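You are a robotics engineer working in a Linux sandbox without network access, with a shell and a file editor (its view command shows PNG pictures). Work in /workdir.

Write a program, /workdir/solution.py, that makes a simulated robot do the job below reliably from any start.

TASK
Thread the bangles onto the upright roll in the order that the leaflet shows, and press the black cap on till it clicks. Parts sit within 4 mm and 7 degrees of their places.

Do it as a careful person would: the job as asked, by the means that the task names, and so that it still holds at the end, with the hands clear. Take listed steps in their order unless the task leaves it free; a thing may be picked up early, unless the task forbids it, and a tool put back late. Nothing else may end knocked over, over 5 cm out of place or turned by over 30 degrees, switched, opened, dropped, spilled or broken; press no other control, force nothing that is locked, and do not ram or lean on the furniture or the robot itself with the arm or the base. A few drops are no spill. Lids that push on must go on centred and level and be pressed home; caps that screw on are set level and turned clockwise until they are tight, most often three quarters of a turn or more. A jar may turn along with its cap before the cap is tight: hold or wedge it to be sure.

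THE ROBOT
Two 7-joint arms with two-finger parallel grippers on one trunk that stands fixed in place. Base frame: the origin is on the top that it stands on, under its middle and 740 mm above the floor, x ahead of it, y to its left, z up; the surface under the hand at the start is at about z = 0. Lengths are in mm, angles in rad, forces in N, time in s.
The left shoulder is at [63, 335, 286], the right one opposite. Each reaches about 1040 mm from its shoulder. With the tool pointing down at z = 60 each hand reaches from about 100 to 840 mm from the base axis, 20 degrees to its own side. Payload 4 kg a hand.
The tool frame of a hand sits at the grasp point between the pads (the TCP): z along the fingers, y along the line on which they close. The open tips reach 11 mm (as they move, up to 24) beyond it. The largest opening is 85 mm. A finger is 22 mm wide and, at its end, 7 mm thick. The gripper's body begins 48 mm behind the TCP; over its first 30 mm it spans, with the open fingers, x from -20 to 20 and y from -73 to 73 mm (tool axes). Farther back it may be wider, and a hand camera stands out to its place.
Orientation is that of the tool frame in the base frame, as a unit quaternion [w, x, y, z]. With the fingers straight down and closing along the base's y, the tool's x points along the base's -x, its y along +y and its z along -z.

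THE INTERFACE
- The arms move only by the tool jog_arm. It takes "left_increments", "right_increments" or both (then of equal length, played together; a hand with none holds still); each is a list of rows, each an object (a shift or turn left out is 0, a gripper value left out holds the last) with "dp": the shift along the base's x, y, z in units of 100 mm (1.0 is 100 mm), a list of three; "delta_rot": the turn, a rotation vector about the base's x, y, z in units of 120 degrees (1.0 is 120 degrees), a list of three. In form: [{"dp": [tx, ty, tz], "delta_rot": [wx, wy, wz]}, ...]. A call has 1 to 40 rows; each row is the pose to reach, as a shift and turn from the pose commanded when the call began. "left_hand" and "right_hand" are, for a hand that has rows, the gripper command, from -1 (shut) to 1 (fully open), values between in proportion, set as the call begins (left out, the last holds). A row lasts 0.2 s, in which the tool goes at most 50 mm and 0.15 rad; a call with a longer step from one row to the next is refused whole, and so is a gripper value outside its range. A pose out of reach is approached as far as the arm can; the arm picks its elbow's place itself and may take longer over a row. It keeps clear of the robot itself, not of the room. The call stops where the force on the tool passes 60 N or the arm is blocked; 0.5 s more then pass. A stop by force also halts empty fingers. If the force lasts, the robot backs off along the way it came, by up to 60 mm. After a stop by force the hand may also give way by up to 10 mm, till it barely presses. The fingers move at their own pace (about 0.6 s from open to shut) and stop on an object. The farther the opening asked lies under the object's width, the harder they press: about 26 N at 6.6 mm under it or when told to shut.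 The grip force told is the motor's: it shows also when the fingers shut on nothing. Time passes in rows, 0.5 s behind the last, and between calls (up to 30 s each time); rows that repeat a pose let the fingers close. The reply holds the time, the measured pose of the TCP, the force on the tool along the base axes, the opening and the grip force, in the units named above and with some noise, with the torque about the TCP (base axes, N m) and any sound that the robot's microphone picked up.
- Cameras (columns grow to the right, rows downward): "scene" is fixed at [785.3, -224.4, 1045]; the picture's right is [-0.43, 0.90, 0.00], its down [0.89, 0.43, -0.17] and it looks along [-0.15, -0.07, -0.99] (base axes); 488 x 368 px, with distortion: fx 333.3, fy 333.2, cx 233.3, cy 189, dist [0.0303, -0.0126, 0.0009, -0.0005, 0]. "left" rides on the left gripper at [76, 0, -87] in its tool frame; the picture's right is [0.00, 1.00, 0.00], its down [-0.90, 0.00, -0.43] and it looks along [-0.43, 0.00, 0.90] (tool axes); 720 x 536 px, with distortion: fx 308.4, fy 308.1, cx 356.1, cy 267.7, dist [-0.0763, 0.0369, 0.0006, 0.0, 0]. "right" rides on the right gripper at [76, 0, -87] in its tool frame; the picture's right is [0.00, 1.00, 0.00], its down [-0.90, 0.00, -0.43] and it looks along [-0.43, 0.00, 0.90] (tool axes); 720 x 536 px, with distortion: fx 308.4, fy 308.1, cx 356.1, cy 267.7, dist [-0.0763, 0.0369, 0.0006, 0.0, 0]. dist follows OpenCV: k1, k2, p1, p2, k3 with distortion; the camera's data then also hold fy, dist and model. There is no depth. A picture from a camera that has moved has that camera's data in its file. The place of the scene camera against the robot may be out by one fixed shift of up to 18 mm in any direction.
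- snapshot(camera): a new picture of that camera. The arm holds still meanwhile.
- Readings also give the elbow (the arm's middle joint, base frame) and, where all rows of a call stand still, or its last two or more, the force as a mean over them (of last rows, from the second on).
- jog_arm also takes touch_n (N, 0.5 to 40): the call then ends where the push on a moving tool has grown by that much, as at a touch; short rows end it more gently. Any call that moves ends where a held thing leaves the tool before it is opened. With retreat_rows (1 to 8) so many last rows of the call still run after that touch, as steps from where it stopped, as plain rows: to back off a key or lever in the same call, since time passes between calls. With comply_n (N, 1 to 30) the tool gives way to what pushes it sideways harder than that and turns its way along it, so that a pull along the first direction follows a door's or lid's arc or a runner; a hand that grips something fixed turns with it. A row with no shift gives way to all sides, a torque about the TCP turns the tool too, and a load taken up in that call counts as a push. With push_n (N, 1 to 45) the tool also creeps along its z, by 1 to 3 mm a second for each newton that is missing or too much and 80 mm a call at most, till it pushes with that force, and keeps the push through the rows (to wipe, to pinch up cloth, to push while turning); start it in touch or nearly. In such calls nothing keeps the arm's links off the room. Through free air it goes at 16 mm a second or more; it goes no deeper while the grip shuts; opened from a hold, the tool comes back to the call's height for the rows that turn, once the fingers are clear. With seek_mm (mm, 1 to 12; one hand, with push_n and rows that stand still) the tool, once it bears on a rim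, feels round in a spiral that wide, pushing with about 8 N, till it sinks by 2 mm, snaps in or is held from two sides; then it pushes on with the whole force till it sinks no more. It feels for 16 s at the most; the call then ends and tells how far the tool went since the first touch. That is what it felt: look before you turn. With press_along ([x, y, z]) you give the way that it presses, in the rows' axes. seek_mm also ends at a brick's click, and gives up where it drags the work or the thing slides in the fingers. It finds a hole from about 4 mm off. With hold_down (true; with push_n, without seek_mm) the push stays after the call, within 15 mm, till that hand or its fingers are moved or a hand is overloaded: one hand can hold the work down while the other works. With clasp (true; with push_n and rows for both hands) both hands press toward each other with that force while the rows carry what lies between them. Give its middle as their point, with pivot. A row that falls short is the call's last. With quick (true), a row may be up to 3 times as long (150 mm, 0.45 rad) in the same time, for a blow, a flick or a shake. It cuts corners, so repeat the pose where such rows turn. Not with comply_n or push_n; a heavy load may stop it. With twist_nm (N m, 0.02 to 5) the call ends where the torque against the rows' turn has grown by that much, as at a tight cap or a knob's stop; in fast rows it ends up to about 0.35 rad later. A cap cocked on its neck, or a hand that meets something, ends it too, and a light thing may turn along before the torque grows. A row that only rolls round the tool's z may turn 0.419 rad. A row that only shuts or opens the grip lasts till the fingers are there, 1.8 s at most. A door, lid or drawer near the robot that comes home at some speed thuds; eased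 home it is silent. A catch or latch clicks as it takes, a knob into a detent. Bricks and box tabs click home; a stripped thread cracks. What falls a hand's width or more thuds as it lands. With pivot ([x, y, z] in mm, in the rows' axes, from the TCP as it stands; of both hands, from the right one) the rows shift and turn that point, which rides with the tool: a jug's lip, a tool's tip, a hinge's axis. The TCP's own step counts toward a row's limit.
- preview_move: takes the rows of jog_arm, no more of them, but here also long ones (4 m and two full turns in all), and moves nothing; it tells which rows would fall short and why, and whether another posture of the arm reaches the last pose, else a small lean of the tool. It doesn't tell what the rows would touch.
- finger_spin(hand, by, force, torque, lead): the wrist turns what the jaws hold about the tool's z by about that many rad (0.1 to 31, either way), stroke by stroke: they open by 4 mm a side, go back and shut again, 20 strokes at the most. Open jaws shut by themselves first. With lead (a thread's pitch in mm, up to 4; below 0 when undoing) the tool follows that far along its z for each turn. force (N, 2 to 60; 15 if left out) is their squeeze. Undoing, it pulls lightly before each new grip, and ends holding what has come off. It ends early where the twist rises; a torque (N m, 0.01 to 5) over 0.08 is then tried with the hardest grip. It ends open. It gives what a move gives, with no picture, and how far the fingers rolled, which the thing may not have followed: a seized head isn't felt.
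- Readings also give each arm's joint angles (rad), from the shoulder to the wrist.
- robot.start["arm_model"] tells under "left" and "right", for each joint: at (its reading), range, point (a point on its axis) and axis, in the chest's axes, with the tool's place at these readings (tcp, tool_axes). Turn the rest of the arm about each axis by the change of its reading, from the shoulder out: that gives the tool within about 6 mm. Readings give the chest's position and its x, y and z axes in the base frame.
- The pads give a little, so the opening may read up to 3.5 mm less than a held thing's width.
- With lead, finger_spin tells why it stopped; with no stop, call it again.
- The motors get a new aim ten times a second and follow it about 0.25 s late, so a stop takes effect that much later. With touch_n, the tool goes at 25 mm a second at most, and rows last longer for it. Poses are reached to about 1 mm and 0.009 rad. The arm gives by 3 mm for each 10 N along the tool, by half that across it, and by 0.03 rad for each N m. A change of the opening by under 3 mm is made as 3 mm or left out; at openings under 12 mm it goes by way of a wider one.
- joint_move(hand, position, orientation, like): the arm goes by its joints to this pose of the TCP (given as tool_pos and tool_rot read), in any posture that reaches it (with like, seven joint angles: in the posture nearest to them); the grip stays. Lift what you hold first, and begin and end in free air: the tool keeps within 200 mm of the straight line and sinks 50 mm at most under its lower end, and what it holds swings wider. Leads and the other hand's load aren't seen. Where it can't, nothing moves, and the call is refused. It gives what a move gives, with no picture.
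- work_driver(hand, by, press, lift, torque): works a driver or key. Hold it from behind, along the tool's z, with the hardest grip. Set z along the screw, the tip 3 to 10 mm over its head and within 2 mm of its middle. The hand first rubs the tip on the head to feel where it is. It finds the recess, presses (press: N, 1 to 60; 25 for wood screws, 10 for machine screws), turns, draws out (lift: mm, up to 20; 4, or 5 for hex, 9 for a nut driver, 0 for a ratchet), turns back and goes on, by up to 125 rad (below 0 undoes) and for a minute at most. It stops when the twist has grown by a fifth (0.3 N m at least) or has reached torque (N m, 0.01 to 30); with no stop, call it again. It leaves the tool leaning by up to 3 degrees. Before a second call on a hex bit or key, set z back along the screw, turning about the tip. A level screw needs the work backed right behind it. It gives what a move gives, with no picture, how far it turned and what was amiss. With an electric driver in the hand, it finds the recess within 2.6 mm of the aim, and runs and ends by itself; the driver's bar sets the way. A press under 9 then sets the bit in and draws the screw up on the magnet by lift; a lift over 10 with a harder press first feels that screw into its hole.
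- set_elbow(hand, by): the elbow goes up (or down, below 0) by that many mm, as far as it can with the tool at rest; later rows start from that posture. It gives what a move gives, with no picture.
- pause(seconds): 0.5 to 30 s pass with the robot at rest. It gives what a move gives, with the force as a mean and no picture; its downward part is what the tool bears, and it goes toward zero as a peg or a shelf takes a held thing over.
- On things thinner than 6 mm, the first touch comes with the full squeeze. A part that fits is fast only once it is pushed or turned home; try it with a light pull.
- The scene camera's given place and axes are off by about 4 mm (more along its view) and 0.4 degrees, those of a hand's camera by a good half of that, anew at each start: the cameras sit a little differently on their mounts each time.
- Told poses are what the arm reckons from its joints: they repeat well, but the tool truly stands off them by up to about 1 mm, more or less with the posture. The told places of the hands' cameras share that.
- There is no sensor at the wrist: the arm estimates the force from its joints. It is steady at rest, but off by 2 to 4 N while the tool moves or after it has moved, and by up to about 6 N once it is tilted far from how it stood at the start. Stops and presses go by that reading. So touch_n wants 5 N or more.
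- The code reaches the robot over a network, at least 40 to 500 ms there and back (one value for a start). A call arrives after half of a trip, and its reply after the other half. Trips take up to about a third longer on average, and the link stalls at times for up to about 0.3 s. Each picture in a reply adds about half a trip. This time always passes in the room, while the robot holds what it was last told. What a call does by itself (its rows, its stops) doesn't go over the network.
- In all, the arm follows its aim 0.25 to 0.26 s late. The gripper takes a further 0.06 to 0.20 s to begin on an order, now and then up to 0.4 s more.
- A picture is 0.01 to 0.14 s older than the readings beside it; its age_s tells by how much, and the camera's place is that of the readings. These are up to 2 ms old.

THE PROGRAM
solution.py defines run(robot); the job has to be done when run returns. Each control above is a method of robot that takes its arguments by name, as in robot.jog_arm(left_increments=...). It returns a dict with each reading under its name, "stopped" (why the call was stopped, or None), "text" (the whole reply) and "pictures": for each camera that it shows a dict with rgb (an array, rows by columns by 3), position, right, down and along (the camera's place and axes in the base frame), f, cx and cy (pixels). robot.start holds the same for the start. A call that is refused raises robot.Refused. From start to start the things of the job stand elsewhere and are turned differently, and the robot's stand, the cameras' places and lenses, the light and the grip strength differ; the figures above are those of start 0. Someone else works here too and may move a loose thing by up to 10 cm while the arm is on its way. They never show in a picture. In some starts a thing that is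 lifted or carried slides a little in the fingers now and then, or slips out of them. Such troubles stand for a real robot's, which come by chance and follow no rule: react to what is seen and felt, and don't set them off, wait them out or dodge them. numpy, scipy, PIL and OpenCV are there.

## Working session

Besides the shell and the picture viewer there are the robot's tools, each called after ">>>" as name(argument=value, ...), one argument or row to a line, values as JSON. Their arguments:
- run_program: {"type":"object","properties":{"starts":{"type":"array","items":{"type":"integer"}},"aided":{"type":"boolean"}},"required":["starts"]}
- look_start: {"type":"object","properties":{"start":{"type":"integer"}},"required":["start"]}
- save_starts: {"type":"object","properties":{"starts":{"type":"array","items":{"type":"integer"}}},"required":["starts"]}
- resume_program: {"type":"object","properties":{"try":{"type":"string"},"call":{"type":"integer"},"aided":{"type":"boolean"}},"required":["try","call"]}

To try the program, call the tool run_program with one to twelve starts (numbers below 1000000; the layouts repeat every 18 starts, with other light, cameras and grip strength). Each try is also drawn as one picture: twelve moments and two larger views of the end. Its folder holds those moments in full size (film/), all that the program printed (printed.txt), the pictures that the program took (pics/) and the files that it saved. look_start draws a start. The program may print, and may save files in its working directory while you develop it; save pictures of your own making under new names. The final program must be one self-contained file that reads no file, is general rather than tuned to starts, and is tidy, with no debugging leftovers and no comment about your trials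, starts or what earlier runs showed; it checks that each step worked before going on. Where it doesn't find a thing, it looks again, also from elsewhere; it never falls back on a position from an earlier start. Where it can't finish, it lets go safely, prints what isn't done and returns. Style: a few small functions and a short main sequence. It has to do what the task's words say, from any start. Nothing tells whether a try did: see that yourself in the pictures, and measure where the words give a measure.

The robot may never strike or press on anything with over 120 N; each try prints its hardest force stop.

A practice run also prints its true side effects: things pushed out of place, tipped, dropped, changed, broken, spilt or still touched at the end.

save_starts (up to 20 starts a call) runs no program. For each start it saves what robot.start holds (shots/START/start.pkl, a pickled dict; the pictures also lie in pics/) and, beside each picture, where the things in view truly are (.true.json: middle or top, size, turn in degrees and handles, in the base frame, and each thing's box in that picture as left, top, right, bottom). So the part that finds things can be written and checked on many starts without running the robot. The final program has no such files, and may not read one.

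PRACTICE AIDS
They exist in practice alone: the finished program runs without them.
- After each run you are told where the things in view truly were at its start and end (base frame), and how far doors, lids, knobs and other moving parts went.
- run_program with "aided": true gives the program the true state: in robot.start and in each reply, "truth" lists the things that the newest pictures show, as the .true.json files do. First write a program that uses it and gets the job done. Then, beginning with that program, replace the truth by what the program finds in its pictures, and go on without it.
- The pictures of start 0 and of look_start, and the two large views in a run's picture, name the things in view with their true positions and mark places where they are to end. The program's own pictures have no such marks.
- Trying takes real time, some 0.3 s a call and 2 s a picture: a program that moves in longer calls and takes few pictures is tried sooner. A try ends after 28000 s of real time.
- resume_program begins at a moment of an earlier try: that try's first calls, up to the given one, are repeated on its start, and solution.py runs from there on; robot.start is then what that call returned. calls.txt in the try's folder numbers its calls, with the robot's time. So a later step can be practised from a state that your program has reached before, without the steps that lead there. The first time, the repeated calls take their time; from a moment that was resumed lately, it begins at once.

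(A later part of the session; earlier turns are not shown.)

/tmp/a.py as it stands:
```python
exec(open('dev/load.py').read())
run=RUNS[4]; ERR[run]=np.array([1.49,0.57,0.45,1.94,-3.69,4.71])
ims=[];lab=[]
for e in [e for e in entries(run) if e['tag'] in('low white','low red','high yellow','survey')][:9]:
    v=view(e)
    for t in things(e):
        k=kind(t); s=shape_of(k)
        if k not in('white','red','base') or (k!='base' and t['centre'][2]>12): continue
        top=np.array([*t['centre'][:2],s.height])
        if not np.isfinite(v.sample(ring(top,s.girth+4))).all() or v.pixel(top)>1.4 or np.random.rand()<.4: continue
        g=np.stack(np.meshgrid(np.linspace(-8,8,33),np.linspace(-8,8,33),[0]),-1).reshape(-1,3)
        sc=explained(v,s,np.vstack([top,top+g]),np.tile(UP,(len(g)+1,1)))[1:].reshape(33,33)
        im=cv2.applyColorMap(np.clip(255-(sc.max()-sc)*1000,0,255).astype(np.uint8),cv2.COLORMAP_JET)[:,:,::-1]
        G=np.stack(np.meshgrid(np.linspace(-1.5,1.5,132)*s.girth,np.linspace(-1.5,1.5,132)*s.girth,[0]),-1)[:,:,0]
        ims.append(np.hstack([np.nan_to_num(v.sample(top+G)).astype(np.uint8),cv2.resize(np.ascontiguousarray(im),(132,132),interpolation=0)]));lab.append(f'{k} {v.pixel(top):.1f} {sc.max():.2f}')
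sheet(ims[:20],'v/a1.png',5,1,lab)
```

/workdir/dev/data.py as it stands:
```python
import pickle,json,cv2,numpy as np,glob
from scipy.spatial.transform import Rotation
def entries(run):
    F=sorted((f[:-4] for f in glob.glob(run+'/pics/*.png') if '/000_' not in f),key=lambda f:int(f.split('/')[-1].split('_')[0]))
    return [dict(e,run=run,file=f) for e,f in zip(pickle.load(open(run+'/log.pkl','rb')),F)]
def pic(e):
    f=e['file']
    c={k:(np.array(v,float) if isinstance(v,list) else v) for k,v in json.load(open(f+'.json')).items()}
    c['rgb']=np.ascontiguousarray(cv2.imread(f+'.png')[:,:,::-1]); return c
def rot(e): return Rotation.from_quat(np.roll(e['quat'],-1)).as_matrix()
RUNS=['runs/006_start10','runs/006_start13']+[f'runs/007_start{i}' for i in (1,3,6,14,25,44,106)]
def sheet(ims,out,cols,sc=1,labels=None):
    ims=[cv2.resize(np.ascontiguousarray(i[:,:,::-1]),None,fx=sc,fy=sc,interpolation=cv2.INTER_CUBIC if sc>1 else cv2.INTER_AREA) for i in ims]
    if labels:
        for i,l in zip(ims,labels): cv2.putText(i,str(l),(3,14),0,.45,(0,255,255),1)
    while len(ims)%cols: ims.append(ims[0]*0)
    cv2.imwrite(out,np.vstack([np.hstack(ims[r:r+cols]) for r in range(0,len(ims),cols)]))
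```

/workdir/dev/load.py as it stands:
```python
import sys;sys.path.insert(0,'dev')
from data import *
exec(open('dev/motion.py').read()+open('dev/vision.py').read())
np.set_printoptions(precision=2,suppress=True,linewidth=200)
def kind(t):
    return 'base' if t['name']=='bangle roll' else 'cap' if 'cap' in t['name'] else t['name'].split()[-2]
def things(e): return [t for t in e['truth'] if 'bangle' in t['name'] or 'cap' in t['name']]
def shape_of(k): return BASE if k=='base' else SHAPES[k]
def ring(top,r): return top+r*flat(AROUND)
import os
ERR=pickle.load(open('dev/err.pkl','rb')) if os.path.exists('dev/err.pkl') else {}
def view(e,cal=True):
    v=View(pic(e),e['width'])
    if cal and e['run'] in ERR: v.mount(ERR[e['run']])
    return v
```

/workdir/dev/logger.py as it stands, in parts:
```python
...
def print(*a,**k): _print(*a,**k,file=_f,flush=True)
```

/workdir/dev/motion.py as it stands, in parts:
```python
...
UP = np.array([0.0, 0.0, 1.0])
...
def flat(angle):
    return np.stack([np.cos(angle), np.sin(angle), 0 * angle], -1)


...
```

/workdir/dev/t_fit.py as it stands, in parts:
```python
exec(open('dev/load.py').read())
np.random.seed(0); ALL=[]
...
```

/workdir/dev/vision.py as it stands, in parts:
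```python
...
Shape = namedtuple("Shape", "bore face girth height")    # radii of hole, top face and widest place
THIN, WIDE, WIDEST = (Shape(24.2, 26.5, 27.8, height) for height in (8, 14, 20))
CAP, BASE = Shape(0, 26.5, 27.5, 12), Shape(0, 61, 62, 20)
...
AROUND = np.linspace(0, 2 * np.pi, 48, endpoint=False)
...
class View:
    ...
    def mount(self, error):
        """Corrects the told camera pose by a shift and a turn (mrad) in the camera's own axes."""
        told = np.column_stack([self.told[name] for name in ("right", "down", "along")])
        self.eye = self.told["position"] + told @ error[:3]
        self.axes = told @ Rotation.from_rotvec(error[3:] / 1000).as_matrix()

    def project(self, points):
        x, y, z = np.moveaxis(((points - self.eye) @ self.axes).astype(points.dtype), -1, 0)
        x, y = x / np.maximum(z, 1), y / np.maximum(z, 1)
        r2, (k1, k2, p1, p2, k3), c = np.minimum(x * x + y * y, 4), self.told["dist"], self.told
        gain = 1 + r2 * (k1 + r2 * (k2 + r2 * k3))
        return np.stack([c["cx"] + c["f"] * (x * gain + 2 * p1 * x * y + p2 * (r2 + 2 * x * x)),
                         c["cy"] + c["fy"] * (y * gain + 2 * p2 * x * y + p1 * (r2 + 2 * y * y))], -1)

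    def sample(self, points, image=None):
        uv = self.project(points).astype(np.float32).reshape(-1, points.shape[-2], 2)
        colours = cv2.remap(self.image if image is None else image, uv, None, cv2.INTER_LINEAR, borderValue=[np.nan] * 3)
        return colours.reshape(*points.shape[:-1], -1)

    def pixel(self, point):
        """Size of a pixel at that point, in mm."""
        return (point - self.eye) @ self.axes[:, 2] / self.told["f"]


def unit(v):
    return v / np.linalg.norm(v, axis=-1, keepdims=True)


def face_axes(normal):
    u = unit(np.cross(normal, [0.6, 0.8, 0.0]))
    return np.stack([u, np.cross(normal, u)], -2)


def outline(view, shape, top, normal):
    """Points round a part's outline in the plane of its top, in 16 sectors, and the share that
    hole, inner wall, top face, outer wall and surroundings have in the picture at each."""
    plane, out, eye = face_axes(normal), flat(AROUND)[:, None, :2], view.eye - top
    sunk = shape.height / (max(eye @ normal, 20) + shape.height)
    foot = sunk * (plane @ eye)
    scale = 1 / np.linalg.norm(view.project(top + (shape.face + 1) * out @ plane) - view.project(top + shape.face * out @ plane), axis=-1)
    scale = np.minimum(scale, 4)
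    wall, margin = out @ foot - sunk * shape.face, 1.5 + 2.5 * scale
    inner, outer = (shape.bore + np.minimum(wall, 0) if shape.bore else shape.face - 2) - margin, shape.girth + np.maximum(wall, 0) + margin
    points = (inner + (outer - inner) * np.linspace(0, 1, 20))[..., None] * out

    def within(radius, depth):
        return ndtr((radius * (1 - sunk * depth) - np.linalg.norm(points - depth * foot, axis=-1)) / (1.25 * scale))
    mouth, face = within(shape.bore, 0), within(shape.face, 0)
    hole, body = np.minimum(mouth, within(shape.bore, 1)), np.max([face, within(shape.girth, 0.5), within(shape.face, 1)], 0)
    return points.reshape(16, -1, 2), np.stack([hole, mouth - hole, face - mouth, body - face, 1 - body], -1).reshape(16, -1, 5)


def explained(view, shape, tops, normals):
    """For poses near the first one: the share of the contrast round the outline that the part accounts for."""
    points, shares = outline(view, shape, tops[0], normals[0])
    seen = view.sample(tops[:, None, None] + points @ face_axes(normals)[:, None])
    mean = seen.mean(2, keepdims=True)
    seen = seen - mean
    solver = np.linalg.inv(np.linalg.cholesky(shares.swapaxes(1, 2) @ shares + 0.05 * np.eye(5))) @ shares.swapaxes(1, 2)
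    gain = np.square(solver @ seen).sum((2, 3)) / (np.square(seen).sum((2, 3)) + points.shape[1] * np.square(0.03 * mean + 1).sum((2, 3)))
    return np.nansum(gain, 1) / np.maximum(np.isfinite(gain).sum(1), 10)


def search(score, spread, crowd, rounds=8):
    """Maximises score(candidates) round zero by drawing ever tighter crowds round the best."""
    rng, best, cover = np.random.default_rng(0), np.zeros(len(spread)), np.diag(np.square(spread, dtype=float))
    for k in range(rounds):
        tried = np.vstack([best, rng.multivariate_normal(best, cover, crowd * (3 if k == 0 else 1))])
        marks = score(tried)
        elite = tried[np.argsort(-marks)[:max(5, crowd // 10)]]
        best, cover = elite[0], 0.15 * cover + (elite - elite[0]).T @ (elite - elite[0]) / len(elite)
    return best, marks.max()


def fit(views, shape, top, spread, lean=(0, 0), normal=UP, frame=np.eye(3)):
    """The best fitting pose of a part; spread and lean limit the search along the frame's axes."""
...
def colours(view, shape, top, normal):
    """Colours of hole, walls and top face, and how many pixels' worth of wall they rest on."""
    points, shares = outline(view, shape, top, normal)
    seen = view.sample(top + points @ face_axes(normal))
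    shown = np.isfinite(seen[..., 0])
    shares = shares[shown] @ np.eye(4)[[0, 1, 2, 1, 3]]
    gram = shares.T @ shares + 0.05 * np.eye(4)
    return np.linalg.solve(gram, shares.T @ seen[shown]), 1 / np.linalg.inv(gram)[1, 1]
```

View /workdir/v/a1.png

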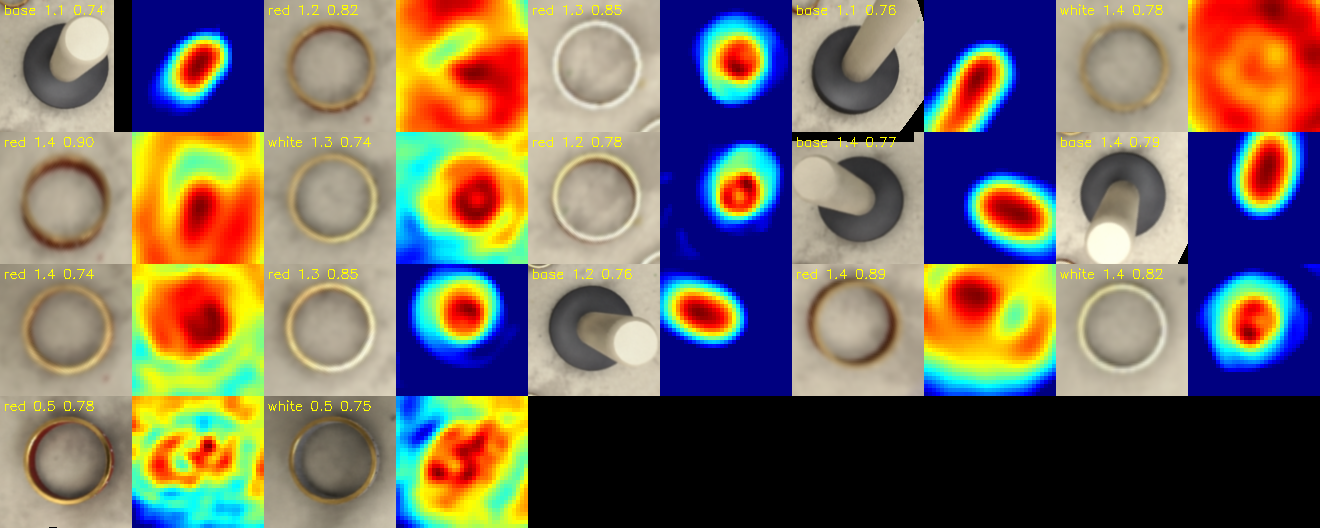

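```bash
cd /workdir; python3 - <<'E'
s=open('dev/vision.py').read()
a=s.index('def outline'); b=s.index('def search')
s=s[:a]+'''def outline(view, shape, top, normal):
    """Points on spokes across a part's outline, in the plane of its top, and the share that hole,
    inner wall, top face, outer wall and surroundings have in the picture at each."""
    plane, out, eye = face_axes(normal), flat(AROUND)[:, None, :2], view.eye - top
    sunk = shape.height / (max(eye @ normal, 20) + shape.height)
    foot = sunk * (plane @ eye)
    scale = 1 / np.linalg.norm(view.project(top + (shape.face + 1) * out @ plane) - view.project(top + shape.face * out @ plane), axis=-1)
    scale = np.minimum(scale, 4)
    wall, margin = out @ foot - sunk * shape.face, 2 + 3 * scale
    inner, outer = (shape.bore + np.minimum(wall, 0) if shape.bore else shape.face - 2) - margin, shape.girth + np.maximum(wall, 0) + margin
    points = (inner + (outer - inner) * np.linspace(0, 1, 20))[..., None] * out

    def within(radius, depth):
        return ndtr((radius * (1 - sunk * depth) - np.linalg.norm(points - depth * foot, axis=-1)) / (1.25 * scale))
    mouth, face = within(shape.bore, 0), within(shape.face, 0)
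    hole, body = np.minimum(mouth, within(shape.bore, 1)), np.max([face, within(shape.girth, 0.5), within(shape.face, 1)], 0)
    return points, np.stack([hole, mouth - hole, face - mouth, body - face, 1 - body], -1)


WAVES = np.stack([np.cos(n * AROUND - phase) for n in range(4) for phase in (0, np.pi / 2)], -1)[:, None]


def explained(view, shape, tops, normals):
    """For poses near the first one: the share of the contrast across the outline that the part accounts for."""
    points, shares = outline(view, shape, tops[0], normals[0])
    seen = view.sample(tops[:, None, None] + points @ face_axes(normals)[:, None])
    shown = np.isfinite(seen[0]).all((1, 2))
    if shown.sum() < 12:
        return np.zeros(len(tops))
    seen = np.where(np.isnan(seen), seen[0], seen)[:, shown]
    mean = seen.mean(2, keepdims=True)
    seen = (seen - mean) / (mean.mean(3, keepdims=True) + 20)
    shares = shares - shares.mean(1, keepdims=True)
    basis = np.concatenate([shares[..., [k]] * WAVES[..., :n] for k, n in enumerate(NW)], -1)[shown]
    basis = basis.reshape(-1, basis.shape[-1])
    seen = seen.reshape(len(tops), -1, 3)
    solver = np.linalg.solve(np.linalg.cholesky(basis.T @ basis + 0.3 * np.eye(basis.shape[1])), basis.T).astype(np.float32)
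    return np.square(solver @ seen).sum((1, 2)) / (np.square(seen).sum((1, 2)) + seen[0].size * 0.03 ** 2)

NW=(4,4,6,4,1)

'''+s[b:]
s=s.replace("shown = np.isfinite(seen[..., 0])\n    shares = shares[shown]","shown = np.isfinite(seen[..., 0])\n    shares = shares[shown]")
open('dev/vision.py','w').write(s)
E
python3 /tmp/a.py; python3 dev/t_fit.py
```

```text
runs/006_start10 86 err [-1.55 -1.64 -0.04 -2.56 -0.72 -4.56] 4 s
runs/006_start13 65 err [ 1.26 -2.15 -1.76 -3.47  0.34  0.12] 3 s
runs/007_start1 75 err [-0.83  1.52  0.61 -3.28 -2.17 -3.48] 3 s
runs/007_start3 71 err [ 0.2   1.14 -7.22  0.55 -0.   -3.74] 3 s
runs/007_start6 78 err [ 1.48 -0.42  0.5  -4.25 -3.38  0.26] 3 s
runs/007_start14 70 err [ 0.69  0.49  0.27 -8.39  1.67 -0.43] 3 s
runs/007_start25 84 err [-0.28  3.36 -1.   -1.19 -2.42  0.73] 4 s
runs/007_start44 81 err [-0.6   1.17 -0.74 -7.29  1.25 -2.42] 3 s
runs/007_start106 79 err [-0.08 -0.91  4.26 -1.99  2.96  3.18] 3 s
high 107 err [1.32 2.67 5.6 ] score [0.72 0.79 0.86]
low 152 err [0.82 2.03 4.39] score [0.7  0.77 0.83]
survey 430 err [1.28 2.46 8.09] score [0.69 0.77 0.86]
base 60 err [0.93 2.54 3.31] score [0.82 0.83 0.88]
blue 93 err [ 1.01  2.04 14.48] score [0.68 0.81 0.87]
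cap 44 err [ 1.55  4.48 12.57] score [0.8  0.84 0.9 ]
green 88 err [1.24 2.44 4.44] score [0.69 0.76 0.83]
pink 45 err [0.9  1.77 2.71] score [0.82 0.84 0.91]
red 178 err [1.11 1.96 3.05] score [0.72 0.78 0.84]
white 95 err [1.56 5.85 7.58] score [0.69 0.71 0.79]
yellow 86 err [1.25 2.26 3.23] score [0.72 0.77 0.83]Traceback (most recent call last):
  File "/tmp/a.py", line 12, in <module>
    sc=explained(v,s,np.vstack([top,top+g]),np.tile(UP,(len(g)+1,1)))[1:].reshape(33,33)
       ~~~~~~~~~^^^^^^^^^^^^^^^^^^^^^^^^^^^^^^^^^^^^^^^^^^^^^^^^^^^^^
  File "<string>", line 252, in explained
  File "<string>", line 210, in sample
cv2.error: OpenCV(4.12.0) /io/opencv/modules/imgproc/src/imgwarp.cpp:1713: error: (-215:Assertion failed) dst.cols < SHRT_MAX && dst.rows < SHRT_MAX && src.cols < SHRT_MAX && src.rows < SHRT_MAX in function 'remap'
```

View /workdir/v/a1.png

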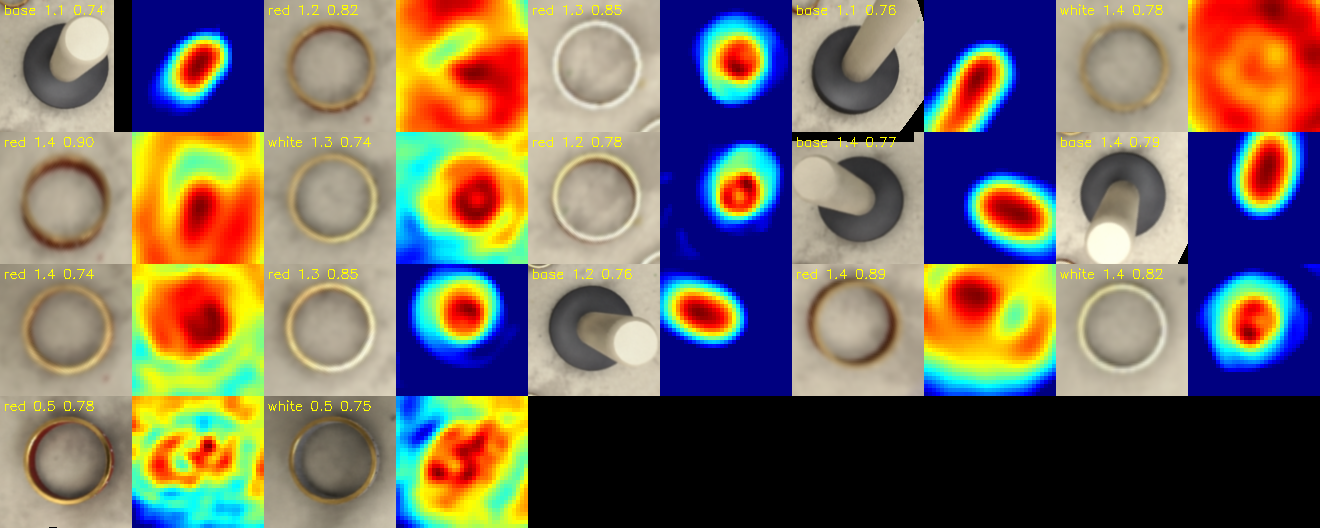

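```bash
cd /workdir; cat > /tmp/b.py <<'E'
exec(open('dev/load.py').read())
for run in RUNS[:6]:
    obs=[];t0=time.time()
    for n,e in enumerate(entries(run)):
        if e['cam']!='right' or e['tag'].split()[0] not in('survey','high'): continue
        if e['tag']!='survey' and n>40: continue
        v=view(e,False)
        for t in things(e):
            k=kind(t); s=shape_of(k)
            if k in('base','cap','white') or t['centre'][2]>12: continue
            top=np.array([*t['centre'][:2],s.height])
            if not np.isfinite(v.sample(ring(top,s.girth+4))).all() or v.pixel(top)>1.7: continue
            f=fit([v],s,top,(2.5,2.5,0))
            obs.append((n,k,top,v.project(f.top),v,v.pixel(top),dict(v.told)))
    N=sorted({o[0] for o in obs}); T=sorted({tuple(o[2]) for o in obs})
    def res(x,mode):
        r=[]
        for o in obs:
            v=o[4]; v.told=dict(o[6]); top=o[2]; m=x[:6].copy()
            if 'i' in mode: c=v.told; c['f']=c['f']+x[6]; c['fy']=c['fy']+x[7]; c['cx']=c['cx']+x[8]; c['cy']=c['cy']+x[9]; c['dist']=c['dist']+np.r_[x[10]/100,x[11]/100,0,0,0]
            if 'p' in mode: m[3:]+=x[12:].reshape(-1,3)[N.index(o[0])]
            if 't' in mode: top=top+np.r_[x[12:].reshape(-1,2)[T.index(tuple(top))],0]
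            v.mount(m); r.append((v.project(top)-o[3])*o[5])
        return np.array(r)
    out=[]
    for mode,n in(('',6),('i',12),('p',12+3*len(N)),('t',12+2*len(T))):
        s=least_squares(lambda x:np.r_[res(x,mode).ravel(),x*.02],np.zeros(n),loss='soft_l1',f_scale=.5,max_nfev=25); r=np.linalg.norm(res(s.x,mode),axis=1)
        out.append((mode,np.percentile(r,[50,90]).round(2).tolist()))
        if mode=='i': xi=s.x
    print(run,len(obs),out,xi)
E
python3 /tmp/b.py
```

```text
runs/006_start10 52 [('', [1.38, 2.08]), ('i', [1.29, 2.01]), ('p', [1.07, 1.95]), ('t', [0.9, 2.05])] [-1.14 -2.23  3.01 -6.07 -3.19 -5.47 -2.94 -3.02 -0.56  0.7   0.14 -0.41]
runs/006_start13 40 [('', [1.31, 2.13]), ('i', [1.21, 1.92]), ('p', [0.79, 2.1]), ('t', [0.75, 1.87])] [ 0.41 -2.37  0.64 -2.63 -3.78  0.46 -0.03  0.52 -1.99 -0.35 -2.93  2.13]
runs/007_start1 48 [('', [1.18, 2.04]), ('i', [1.11, 2.05]), ('p', [0.76, 1.88]), ('t', [0.9, 1.63])] [-2.87  2.45  1.28  8.77 -1.5  -3.05 -3.46 -2.41 -1.43 -3.05  2.98 -1.73]
runs/007_start3 44 [('', [0.61, 1.44]), ('i', [0.63, 1.56]), ('p', [0.45, 1.26]), ('t', [0.5, 0.95])] [ 0.98  1.02 -5.25  3.23 -0.77 -3.81 -2.18 -1.68  0.26 -0.82  0.55 -0.33]
runs/007_start6 50 [('', [1.02, 1.96]), ('i', [0.96, 1.88]), ('p', [0.75, 1.63]), ('t', [0.61, 1.49])] [ 2.12 -0.02 -1.3  -9.22 -2.96 -0.27  0.57  1.83  0.52  1.87 -0.98  0.86]
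runs/007_start14 47 [('', [1.43, 2.46]), ('i', [1.07, 2.18]), ('p', [0.95, 2.61]), ('t', [0.9, 2.07])] [-0.75 -2.81  9.97 -7.15  0.51  0.02 -6.39 -4.57 -1.62 -2.76 -2.52  1.32]
```

```bash
cd /workdir; cat > /tmp/b.py <<'E'
exec(open('dev/load.py').read())
run=RUNS[0]; ims=[];lab=[]
for n,e in enumerate(entries(run)):
    if e['cam']!='right' or e['tag'].split()[0] not in('survey','low') or n>25: continue
    v=view(e)
    for t in things(e):
        k=kind(t); s=shape_of(k)
        if k in('base','cap') or t['centre'][2]>12: continue
        top=np.array([*t['centre'][:2],s.height])
        if not np.isfinite(v.sample(ring(top,s.girth+4))).all() or v.pixel(top)>1.7: continue
        f=fit([v],s,top,(2.5,2.5,0)); d=f.top-top; to=unit((v.eye-top)*[1,1,0])
        print(n,k,top,'d',d[:2],'towards eye %.1f across %.1f angle %.0f px %.1f'%(d@to,np.cross(to,d)[2],np.degrees(np.arccos(unit(v.eye-top)[2])),v.pixel(top)))
        G=np.stack(np.meshgrid(np.linspace(-45,45,270),np.linspace(-45,45,270),[0]),-1)[:,:,0]
        im=np.nan_to_num(v.sample(top+G)).astype(np.uint8)
        for c,col in((d*0,(0,255,0)),(d,(255,0,255))):
            for p in ring(c,25.35)[::2]: cv2.circle(im,tuple(((p[:2]+45)*269/90).round().astype(int)),1,col,-1)
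        ims.append(im);lab.append(f'{n} {k}')
sheet(ims[::2][:20],'v/a1.png',5,1,lab[::2])
E
python3 /tmp/b.py | head -50
```

```text
1 blue [ 433. -244.   14.] d [-0.61 -1.26] towards eye 0.4 across -1.4 angle 25 px 1.4
1 yellow [ 648. -273.    8.] d [0.05 0.9 ] towards eye -0.7 across -0.5 angle 16 px 1.1
1 white [ 421. -414.    8.] d [0.1  1.29] towards eye 0.5 across 1.2 angle 22 px 1.4
1 pink [ 527. -202.   20.] d [-1.14 -1.45] towards eye 1.1 across -1.5 angle 24 px 1.2
1 red [ 534. -537.    8.] d [0.81 1.24] towards eye 1.4 across -0.5 angle 23 px 1.3
1 white [ 345. -294.    8.] d [-6.92  5.19] towards eye -8.2 across 2.8 angle 31 px 1.5
1 green [ 443. -118.    8.] d [-0.38 -2.34] towards eye 1.9 across -1.4 angle 35 px 1.4
1 red [ 518. -325.    8.] d [-1.67  0.95] towards eye -1.9 across -0.2 angle 10 px 1.3
2 blue [ 433. -244.   14.] d [-1.63 -1.33] towards eye -2.0 across 0.7 angle 8 px 1.2
2 white [ 421. -414.    8.] d [0.7  0.96] towards eye 1.1 across -0.5 angle 29 px 1.4
2 pink [ 527. -202.   20.] d [ 0.23 -0.6 ] towards eye -0.3 across 0.6 angle 9 px 1.0
2 red [ 534. -537.    8.] d [-0.25  0.28] towards eye 0.3 across 0.2 angle 41 px 1.4
2 white [ 345. -294.    8.] d [0.02 3.07] towards eye 2.0 across 2.3 angle 21 px 1.4
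2 green [ 443. -118.    8.] d [-1.21 -0.16] towards eye -0.2 across -1.2 angle 11 px 1.1
2 red [ 518. -325.    8.] d [-0.7  -1.71] towards eye -1.3 across 1.3 angle 19 px 1.2
3 blue [ 433. -244.   14.] d [-0.03  0.46] towards eye 0.2 across 0.4 angle 23 px 1.4
3 yellow [ 648. -273.    8.] d [-0.36 -2.11] towards eye -1.7 across 1.3 angle 18 px 1.4
3 white [ 421. -414.    8.] d [ 3.39 -4.67] towards eye -2.1 across -5.4 angle 36 px 1.5
3 pink [ 527. -202.   20.] d [-2.33 -1.7 ] towards eye -2.9 across 0.2 angle 10 px 1.4
3 green [ 443. -118.    8.] d [-1.41 -0.14] towards eye -1.3 across -0.5 angle 19 px 1.4
3 red [ 518. -325.    8.] d [0.39 0.34] towards eye 0.5 across -0.2 angle 23 px 1.5
4 red [ 740. -501.    8.] d [ 0.2  -0.58] towards eye -0.6 across -0.3 angle 16 px 1.4
4 green [ 955. -512.    8.] d [-2.41  0.12] towards eye 2.1 across 1.2 angle 29 px 1.4
4 yellow [ 648. -273.    8.] d [-2.19  1.17] towards eye -2.4 across -0.7 angle 19 px 1.4
4 red [ 759. -382.    8.] d [-0.64 -1.36] towards eye -0.4 across 1.4 angle 1 px 1.4
4 yellow [ 751. -632.    8.] d [0.47 1.48] towards eye 1.5 across -0.5 angle 30 px 1.4
4 blue [ 841. -446.   14.] d [-0.06 -1.53] towards eye -0.9 across 1.2 angle 15 px 1.4
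5 red [ 740. -501.    8.] d [ 0.49 -0.64] towards eye 0.0 across 0.8 angle 13 px 1.4
5 green [ 955. -512.    8.] d [-0.41  0.29] towards eye 0.3 across -0.4 angle 35 px 1.3
5 red [ 534. -537.    8.] d [0.04 0.44] towards eye -0.1 across 0.4 angle 18 px 1.4
5 yellow [ 751. -632.    8.] d [ 0.48 -0.75] towards eye -0.8 across 0.3 angle 14 px 1.3
5 red [ 518. -325.    8.] d [-1.04  1.67] towards eye -2.0 across 0.0 angle 34 px 1.5
5 blue [ 841. -446.   14.] d [-1.04 -1.77] towards eye 1.9 across 0.9 angle 27 px 1.3
6 blue [ 433. -244.   14.] d [ 0.04 -1.09] towards eye 1.0 across -0.3 angle 32 px 1.5
6 red [ 740. -501.    8.] d [-1.77 -0.31] towards eye 1.7 across 0.5 angle 28 px 1.2
6 yellow [ 648. -273.    8.] d [ 0.34 -1.34] towards eye 1.0 across 1.0 angle 31 px 1.5
6 white [ 421. -414.    8.] d [-1.25 -0.37] towards eye -0.9 across -1.0 angle 16 px 1.3
6 red [ 759. -382.    8.] d [-1.76 -1.45] towards eye 2.2 across 0.7 angle 32 px 1.3
6 pink [ 527. -202.   20.] d [ 0.14 -1.05] towards eye 1.0 across 0.2 angle 35 px 1.5
6 red [ 534. -537.    8.] d [ 1.17 -1.48] towards eye -1.7 across -0.8 angle 8 px 1.1
6 white [ 345. -294.    8.] d [ 1.82 -1.57] towards eye 2.4 across 0.2 angle 32 px 1.4
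6 green [ 443. -118.    8.] d [ 1.   -0.57] towards eye 0.8 across 0.9 angle 42 px 1.7
6 red [ 518. -325.    8.] d [0.54 1.55] towards eye -1.5 across 0.6 angle 21 px 1.4
6 blue [ 841. -446.   14.] d [-0.39 -0.56] towards eye 0.4 across 0.5 angle 39 px 1.2
11 blue [ 433. -244.   14.] d [-0.61  0.62] towards eye -0.4 across 0.8 angle 30 px 0.5
11 green [ 443. -118.    8.] d [ 0.54 -1.79] towards eye 1.8 across -0.5 angle 42 px 0.5
11 red [ 518. -325.    8.] d [ 0.87 -0.48] towards eye -0.6 across -0.8 angle 36 px 0.4
18 red [ 740. -501.    8.] d [-0.24 -0.09] towards eye -0.2 across -0.1 angle 29 px 0.5
18 yellow [ 751. -632.    8.] d [ 0.5  -1.54] towards eye -1.1 across -1.2 angle 43 px 0.5
25 green [ 955. -512.    8.] d [ 0.41 -0.79] towards eye -0.9 across 0.2 angle 1 px 0.5
```

View /workdir/v/a1.png

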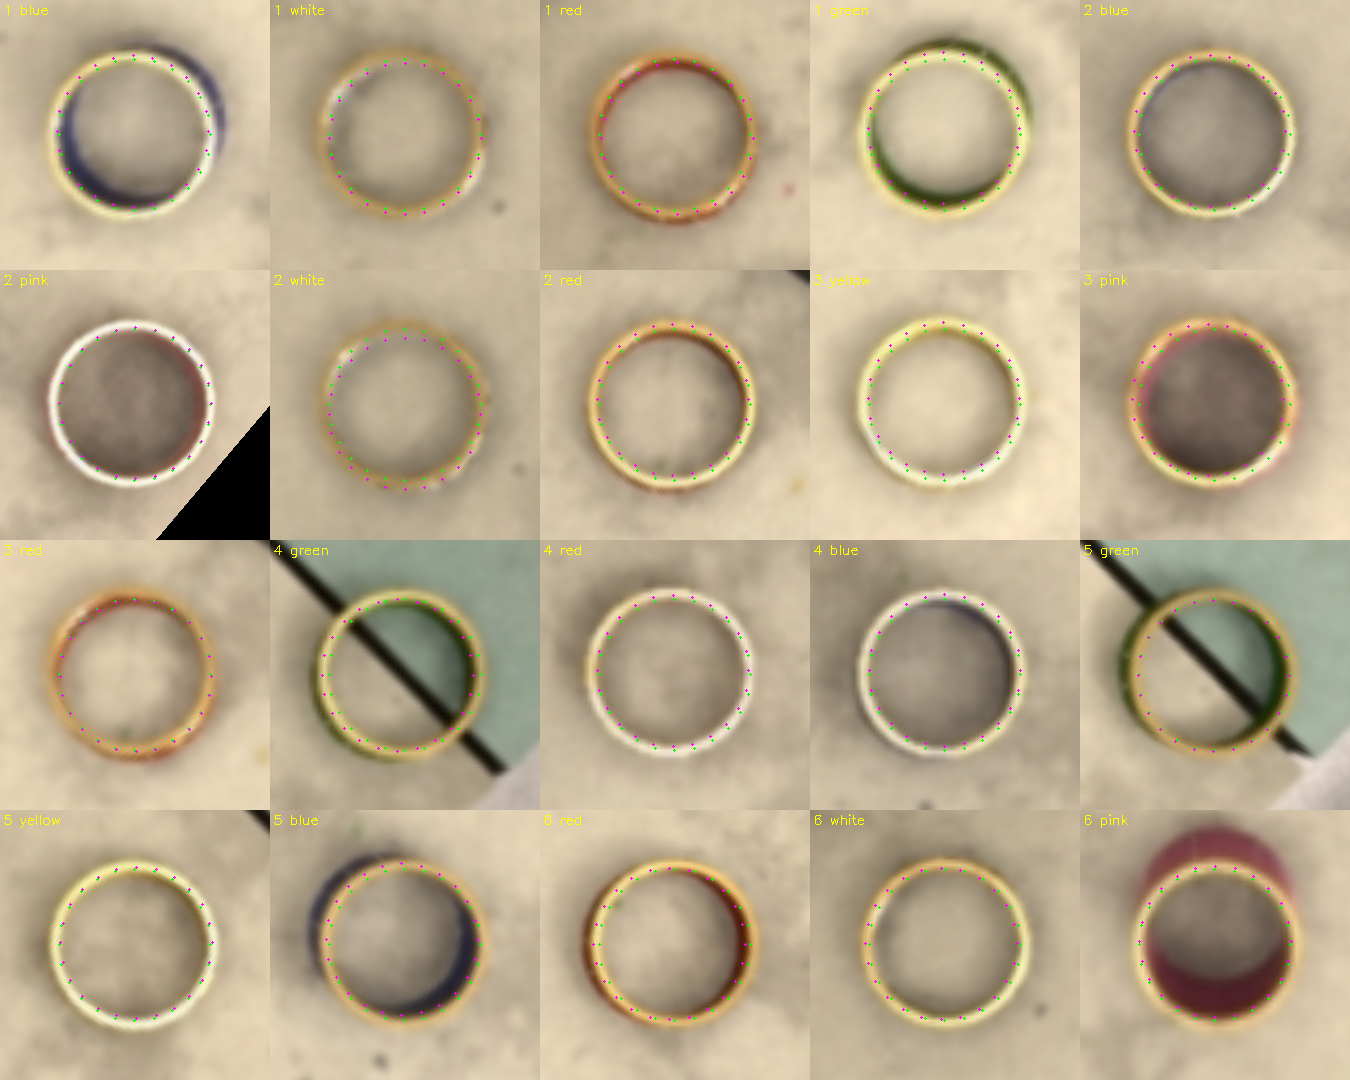

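```bash
cd /workdir; sed -i 's/Shape(24.2, 26.5, 27.8, height)/Shape(25, 28, 28, height)/' dev/vision.py; python3 dev/t_fit.py; cat > /tmp/c.py <<'E'
exec(open('dev/load.py').read())
np.random.seed(1); O={'ring':[],'cap':[],'base':[]}
for run in RUNS:
    for n,e in enumerate(entries(run)):
        if e['cam']!='right' or e['tag'].split()[0] not in('low','stack','survey'): continue
        v=None
        for t in things(e):
            k=kind(t); s=shape_of(k); g=k if k in O else 'ring'
            if (k!='base' and t['centre'][2]>12) or np.random.rand()<(.8 if g=='ring' else .6): continue
            v=v or view(e); top=np.array([*t['centre'][:2],s.height])
            if not np.isfinite(v.sample(ring(top,s.girth+4))).all() or v.pixel(top)>(1.3 if g=='base' else .8): continue
            O[g].append((v,s,top))
for g,obs in O.items():
    obs=obs[:25]
    def cost(x):
        F=[(fit([v],Shape(s.bore and x[0],x[1],x[2],s.height+x[3]),top+x[3]*UP,(1,1,0)),top) for v,s,top in obs]
        return -np.mean([f.score for f,_ in F]),np.median([np.linalg.norm((f.top-t)[:2]) for f,t in F])
    x=np.r_[obs[0][1][:3],0.]; best=cost(x); print(g,len(obs),x,best)
    for st in (.8,.4,.2):
        for i in range(4):
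            if i==0 and g!='ring': continue
            for sg in (1,-1):
                while True:
                    y=x.copy(); y[i]+=sg*st*(2 if i==3 else 1); c=cost(y)
                    if c[0]<best[0]: x,best=y,c
                    else: break
    print('  ->',x,best,flush=True)
E
python3 /tmp/c.py
```

```text
runs/006_start10 86 err [-1.74 -0.54  0.05  1.46  0.07 -4.82] 3 s
runs/006_start13 65 err [ 1.55 -1.07 -0.44  0.77 -0.08  1.24] 3 s
runs/007_start1 75 err [-1.17  2.39  1.1  -0.28 -1.58 -3.21] 3 s
runs/007_start3 71 err [ 0.11 -1.4  -6.47 -3.94  0.2  -3.05] 3 s
runs/007_start6 78 err [ 0.81  1.5   0.99  0.77 -2.05  0.06] 3 s
runs/007_start14 70 err [ 0.    2.16  0.9  -3.34  3.67  0.03] 3 s
runs/007_start25 84 err [-0.56  2.95 -0.61 -1.05 -1.3   1.12] 3 s
runs/007_start44 81 err [-0.54  2.34 -0.62 -3.41  0.19 -2.99] 3 s
runs/007_start106 79 err [0.94 0.07 4.67 1.16 0.75 0.69] 3 s
high 107 err [0.56 2.44 4.57] score [0.73 0.8  0.87]
low 152 err [0.64 2.78 4.75] score [0.73 0.78 0.83]
survey 430 err [0.77 1.87 6.48] score [0.71 0.79 0.88]
base 60 err [1.11 2.23 3.24] score [0.82 0.83 0.88]
blue 93 err [0.53 1.15 6.16] score [0.62 0.83 0.89]
cap 44 err [ 1.7   4.03 11.89] score [0.8  0.84 0.9 ]
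green 88 err [0.57 1.43 3.75] score [0.74 0.79 0.87]
pink 45 err [0.54 1.12 1.57] score [0.81 0.86 0.93]
red 178 err [0.62 1.52 4.04] score [0.75 0.79 0.86]
white 95 err [1.17 4.16 6.61] score [0.68 0.72 0.81]
yellow 86 err [0.74 2.   3.94] score [0.76 0.78 0.84]
ring 25 [25. 28. 28.  0.] (np.float32(-0.8434312), np.float64(0.5032384945313297))
  -> [25.  27.8 27.6 -0.8] (np.float32(-0.8507535), np.float64(0.6589762252531558))
cap 1 [ 0.  26.5 27.5  0. ] (np.float32(-0.84428823), np.float64(2.7417977742699637))
  -> [ 0.  28.5 28.9 -0.4] (np.float32(-0.95209014), np.float64(0.802292753574659))
base 25 [ 0. 61. 62.  0.] (np.float32(-0.88322264), np.float64(1.671893059710759))
  -> [ 0.  60.  63.8 -1.2] (np.float32(-0.90057266), np.float64(0.6952530542037894))
```

```bash
cd /workdir; sed -i 's/CAP, BASE = .*/CAP, BASE = Shape(0, 28.5, 28.8, 12), Shape(0, 61, 63, 20)/' dev/vision.py; cat > /tmp/b.py <<'E'
exec(open('dev/load.py').read())
ims=[];lab=[]
for run in RUNS[:6]:
  for n,e in enumerate(entries(run)):
    if e['cam']!='right' or e['tag'].split()[0] not in('survey','low'): continue
    v=view(e)
    for t in things(e):
        k=kind(t); s=shape_of(k)
        if k in('base',) or t['centre'][2]>12: continue
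        top=np.array([*t['centre'][:2],s.height])
        if not np.isfinite(v.sample(ring(top,s.girth+4))).all() or v.pixel(top)>1.7: continue
        f=fit([v],s,top,(2.5,2.5,0)); d=f.top-top
        if np.linalg.norm(d)<2.3: continue
        f0=fit([v],s,top,(.4,.4,0))
        G=np.stack(np.meshgrid(np.linspace(-45,45,180),np.linspace(-45,45,180),[0]),-1)[:,:,0]
        im=np.nan_to_num(v.sample(top+G)).astype(np.uint8)
        for p in ring(d,26.5)[::2]: cv2.circle(im,tuple(((p[:2]+45)*179/90).round().astype(int)),1,(255,0,255),-1)
        ims.append(im);lab.append(f'{k} {v.pixel(top):.1f} {f.score:.2f} {f0.score:.2f}')
print(len(ims))
sheet(ims[:40],'v/a1.png',8,1,lab)
E
python3 /tmp/b.py
```

```text
22
```

View /workdir/v/a1.png

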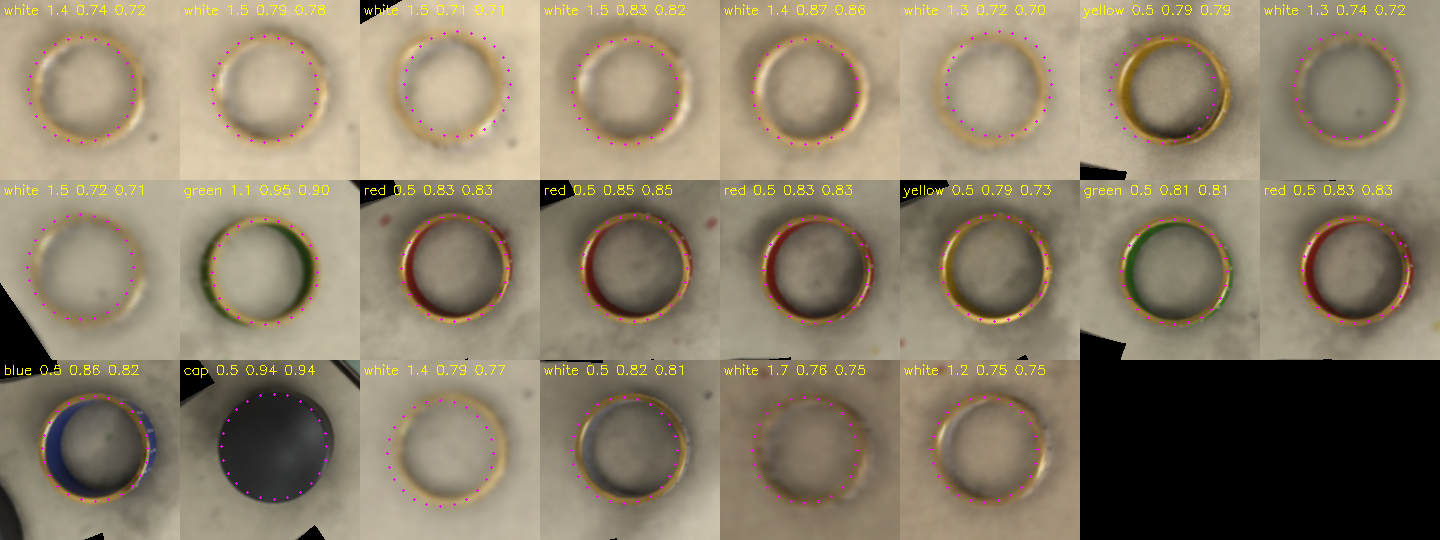

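```bash
cd /workdir; python3 - <<'E'
s=open('dev/vision.py').read()
a=s.index('WAVES ='); b=s.index('def search')
s=s[:a]+'''def golden(rgb):
    """High on gold, also where it glares."""
    return np.log(rgb + 12) @ np.float32([0.75, 0.65, -0.8])


def likeness(view, shape, tops, normals):
    """For poses near the first one, from 0 to 1: how much of the contrast across the outline the part
    explains, times how plainly its top stands out (golden on a bangle, else dark)."""
    points, shares = outline(view, shape, tops[0], normals[0])
    seen = view.sample(tops[:, None, None] + points @ face_axes(normals)[:, None])
    shown = np.isfinite(seen[0]).all((1, 2))
    if shown.sum() < 16:
        return np.zeros(len(tops))
    seen, shares = np.where(np.isnan(seen), seen[0], seen)[:, shown], shares[shown]
    tone = golden(seen) if shape.bore else -np.log(seen.mean(-1) + 12) / 3
    beside = np.maximum(tone[..., 0], tone[..., -1]) if shape.bore else tone[..., -1]
    plain = np.tanh(((tone * shares[..., 2]).sum(-1) / shares[..., 2].sum(-1) - beside).clip(0) / SAT).mean(1)
    basis = ((shares - shares.mean(1, keepdims=True))[..., None] * WAVES[shown, None, None]).reshape(shares[..., 0].size, -1)
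    solver = np.linalg.solve(np.linalg.cholesky(basis.T @ basis + 0.3 * np.eye(basis.shape[1])), basis.T).astype(np.float32)
    mean = seen.mean(2, keepdims=True)
    seen = ((seen - mean) / (mean.mean(3, keepdims=True) + 20)).reshape(len(tops), -1, 3)
    return plain**PW * np.square(solver @ seen).sum((1, 2)) / (np.square(seen).sum((1, 2)) + seen[0].size * 0.03 ** 2)

SAT=float(os.environ.get('SAT',.08));PW=float(os.environ.get('PW',1))

'''+s[b:]
s=s.replace("explained(view","likeness(view").replace("\nFit = ","WAVES = np.column_stack([np.cos(0 * AROUND)] + [wave(n * AROUND) for n in (1, 2) for wave in (np.sin, np.cos)])\n\nFit = ")
open('dev/vision.py','w').write(s)
E
sed -i 's/^from data import \*/from data import *\nimport os/' dev/load.py
python3 dev/t_fit.py;  SAT=.04 PW=.5 python3 dev/t_fit.py | tail -11
```

```text
runs/006_start10 86 err [-1.69 -0.4   0.42  2.25  0.26 -5.27] 4 s
runs/006_start13 65 err [ 1.62 -0.85 -0.03  1.52  0.02  1.5 ] 3 s
runs/007_start1 75 err [-1.41  2.82  1.96  1.27 -0.55 -2.8 ] 4 s
runs/007_start3 71 err [ 0.42  0.97 -6.89  1.52 -0.66 -3.59] 4 s
runs/007_start6 78 err [ 0.85  1.67  1.6   1.8  -1.85  0.38] 4 s
runs/007_start14 70 err [ 0.1   2.25  1.38 -2.5   3.32  0.06] 3 s
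runs/007_start25 84 err [-0.46  3.84  0.09  1.56 -1.47  0.89] 4 s
runs/007_start44 81 err [-0.54  2.2  -0.53 -3.72  0.23 -2.72] 3 s
runs/007_start106 79 err [0.96 0.41 5.15 2.37 0.71 1.04] 4 s
high 107 err [0.54 2.16 4.12] score [0.36 0.68 0.83]
low 152 err [0.48 1.01 1.81] score [0.67 0.74 0.84]
survey 430 err [0.78 1.65 3.58] score [0.12 0.4  0.77]
base 60 err [1.81 3.7  4.82] score [0.66 0.69 0.73]
blue 93 err [0.59 1.5  4.12] score [0.05 0.34 0.77]
cap 44 err [0.46 1.05 1.93] score [0.82 0.88 0.95]
green 88 err [0.56 1.11 1.75] score [0.2  0.65 0.81]
pink 45 err [0.51 1.05 1.59] score [0.37 0.48 0.78]
red 178 err [0.58 1.17 1.6 ] score [0.24 0.55 0.81]
white 95 err [0.82 1.5  2.22] score [0.11 0.37 0.69]
yellow 86 err [0.71 1.4  2.16] score [0.22 0.62 0.81]
high 107 err [0.53 2.13 3.45] score [0.64 0.78 0.86]
low 152 err [0.51 1.19 1.99] score [0.71 0.76 0.85]
survey 430 err [0.8 1.7 3.5] score [0.41 0.69 0.84]
base 60 err [1.5  2.76 3.88] score [0.75 0.77 0.82]
blue 93 err [0.58 1.4  4.93] score [0.21 0.6  0.86]
cap 44 err [0.47 1.17 7.38] score [0.81 0.91 0.96]
green 88 err [0.55 1.22 1.78] score [0.52 0.77 0.86]
pink 45 err [0.55 1.13 1.56] score [0.7  0.77 0.9 ]
red 178 err [0.57 1.22 1.74] score [0.56 0.75 0.85]
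white 95 err [1.06 2.08 3.  ] score [0.41 0.64 0.78]
yellow 86 err [0.71 1.41 2.23] score [0.54 0.78 0.84]
```

```bash
cd /workdir; python3 - <<'E'
s=open('dev/vision.py').read()
s=s.replace("    beside = np.maximum(tone[..., 0], tone[..., -1]) if shape.bore else tone[..., -1]\n","").replace("- beside).clip","- tone.mean(-1)).clip").replace("'SAT',.08","'SAT',.05")
open('dev/vision.py','w').write(s)
E
python3 dev/t_fit.py | tail -11;  cat > /tmp/b.py <<'E'
exec(open('dev/load.py').read())
ims=[];lab=[]
for run in RUNS[:9]:
  got=0
  for n,e in enumerate(entries(run)):
    if e['cam']!='right' or e['tag'].split()[0] not in('grip','low','high'): continue
    v=view(e)
    for t in things(e):
        k=kind(t); s=shape_of(k)
        if k not in('base','cap') or (k=='cap' and t['centre'][2]>12): continue
        top=np.array([*t['centre'][:2],s.height]); ang=np.degrees(np.arccos(unit(v.eye-top)[2]))
        if np.isfinite(v.sample(ring(top,s.girth+4))).mean()<.7 or v.pixel(top)>.55 or ang<42 or got>1: continue
        got+=1
        uv=v.project(top); R=int(s.girth*1.5/v.pixel(top)); sc=340/(2*R)
        im=cv2.warpAffine(v.told['rgb'],np.array([[sc,0,170-sc*uv[0]],[0,sc,170-sc*uv[1]]]),(340,340),flags=cv2.INTER_CUBIC)
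        im=(255*(im/255)**.6).astype(np.uint8)
        R=62 if k=='base' else 28
        for z,col in ((0,(0,255,0)),(20 if k=='base' else 14,(255,0,255))):
            for p in v.project(ring(top*[1,1,0]+z*UP,R))[::2]: cv2.circle(im,tuple(((p-uv)*sc+170).round().astype(int)),1,col,-1)
        ims.append(im);lab.append(f'{k} {ang:.0f} {t["size"]}')
print(len(ims))
sheet(ims[:12],'v/a1.png',4,1,lab)
E
python3 /tmp/b.py
```

```text
high 107 err [0.52 3.47 5.81] score [0.65 0.69 0.86]
low 152 err [0.54 1.28 1.93] score [0.67 0.74 0.85]
survey 430 err [0.74 1.8  4.77] score [0.48 0.67 0.84]
base 60 err [2.99 4.94 6.09] score [0.62 0.65 0.69]
blue 93 err [0.53 1.04 2.99] score [0.24 0.83 0.89]
cap 44 err [0.67 1.42 7.2 ] score [0.62 0.77 0.87]
green 88 err [0.58 1.07 1.63] score [0.64 0.76 0.86]
pink 45 err [0.51 1.13 1.54] score [0.83 0.88 0.93]
red 178 err [0.55 1.13 1.73] score [0.55 0.75 0.85]
white 95 err [0.98 1.8  2.79] score [0.56 0.65 0.79]
yellow 86 err [0.69 1.48 1.92] score [0.52 0.76 0.83]
1
```

View /workdir/v/a1.png

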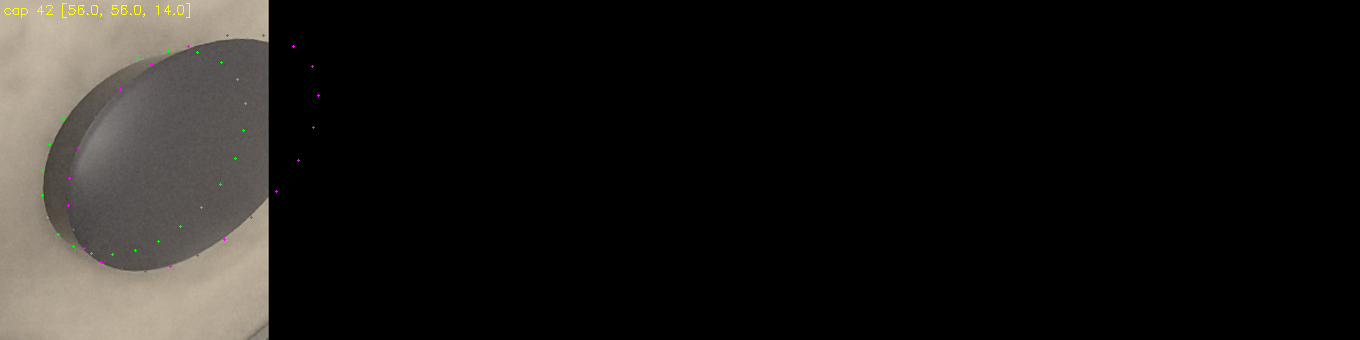

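```bash
cd /workdir; sed -i "s/if k not in('base','cap')/if k not in('base',)/; s/mean()<.7 or v.pixel(top)>.55 or ang<42 or got>1/mean()<.5 or v.pixel(top)>.8 or ang<36 or got>0/" /tmp/b.py; python3 /tmp/b.py
```

```text
5
```

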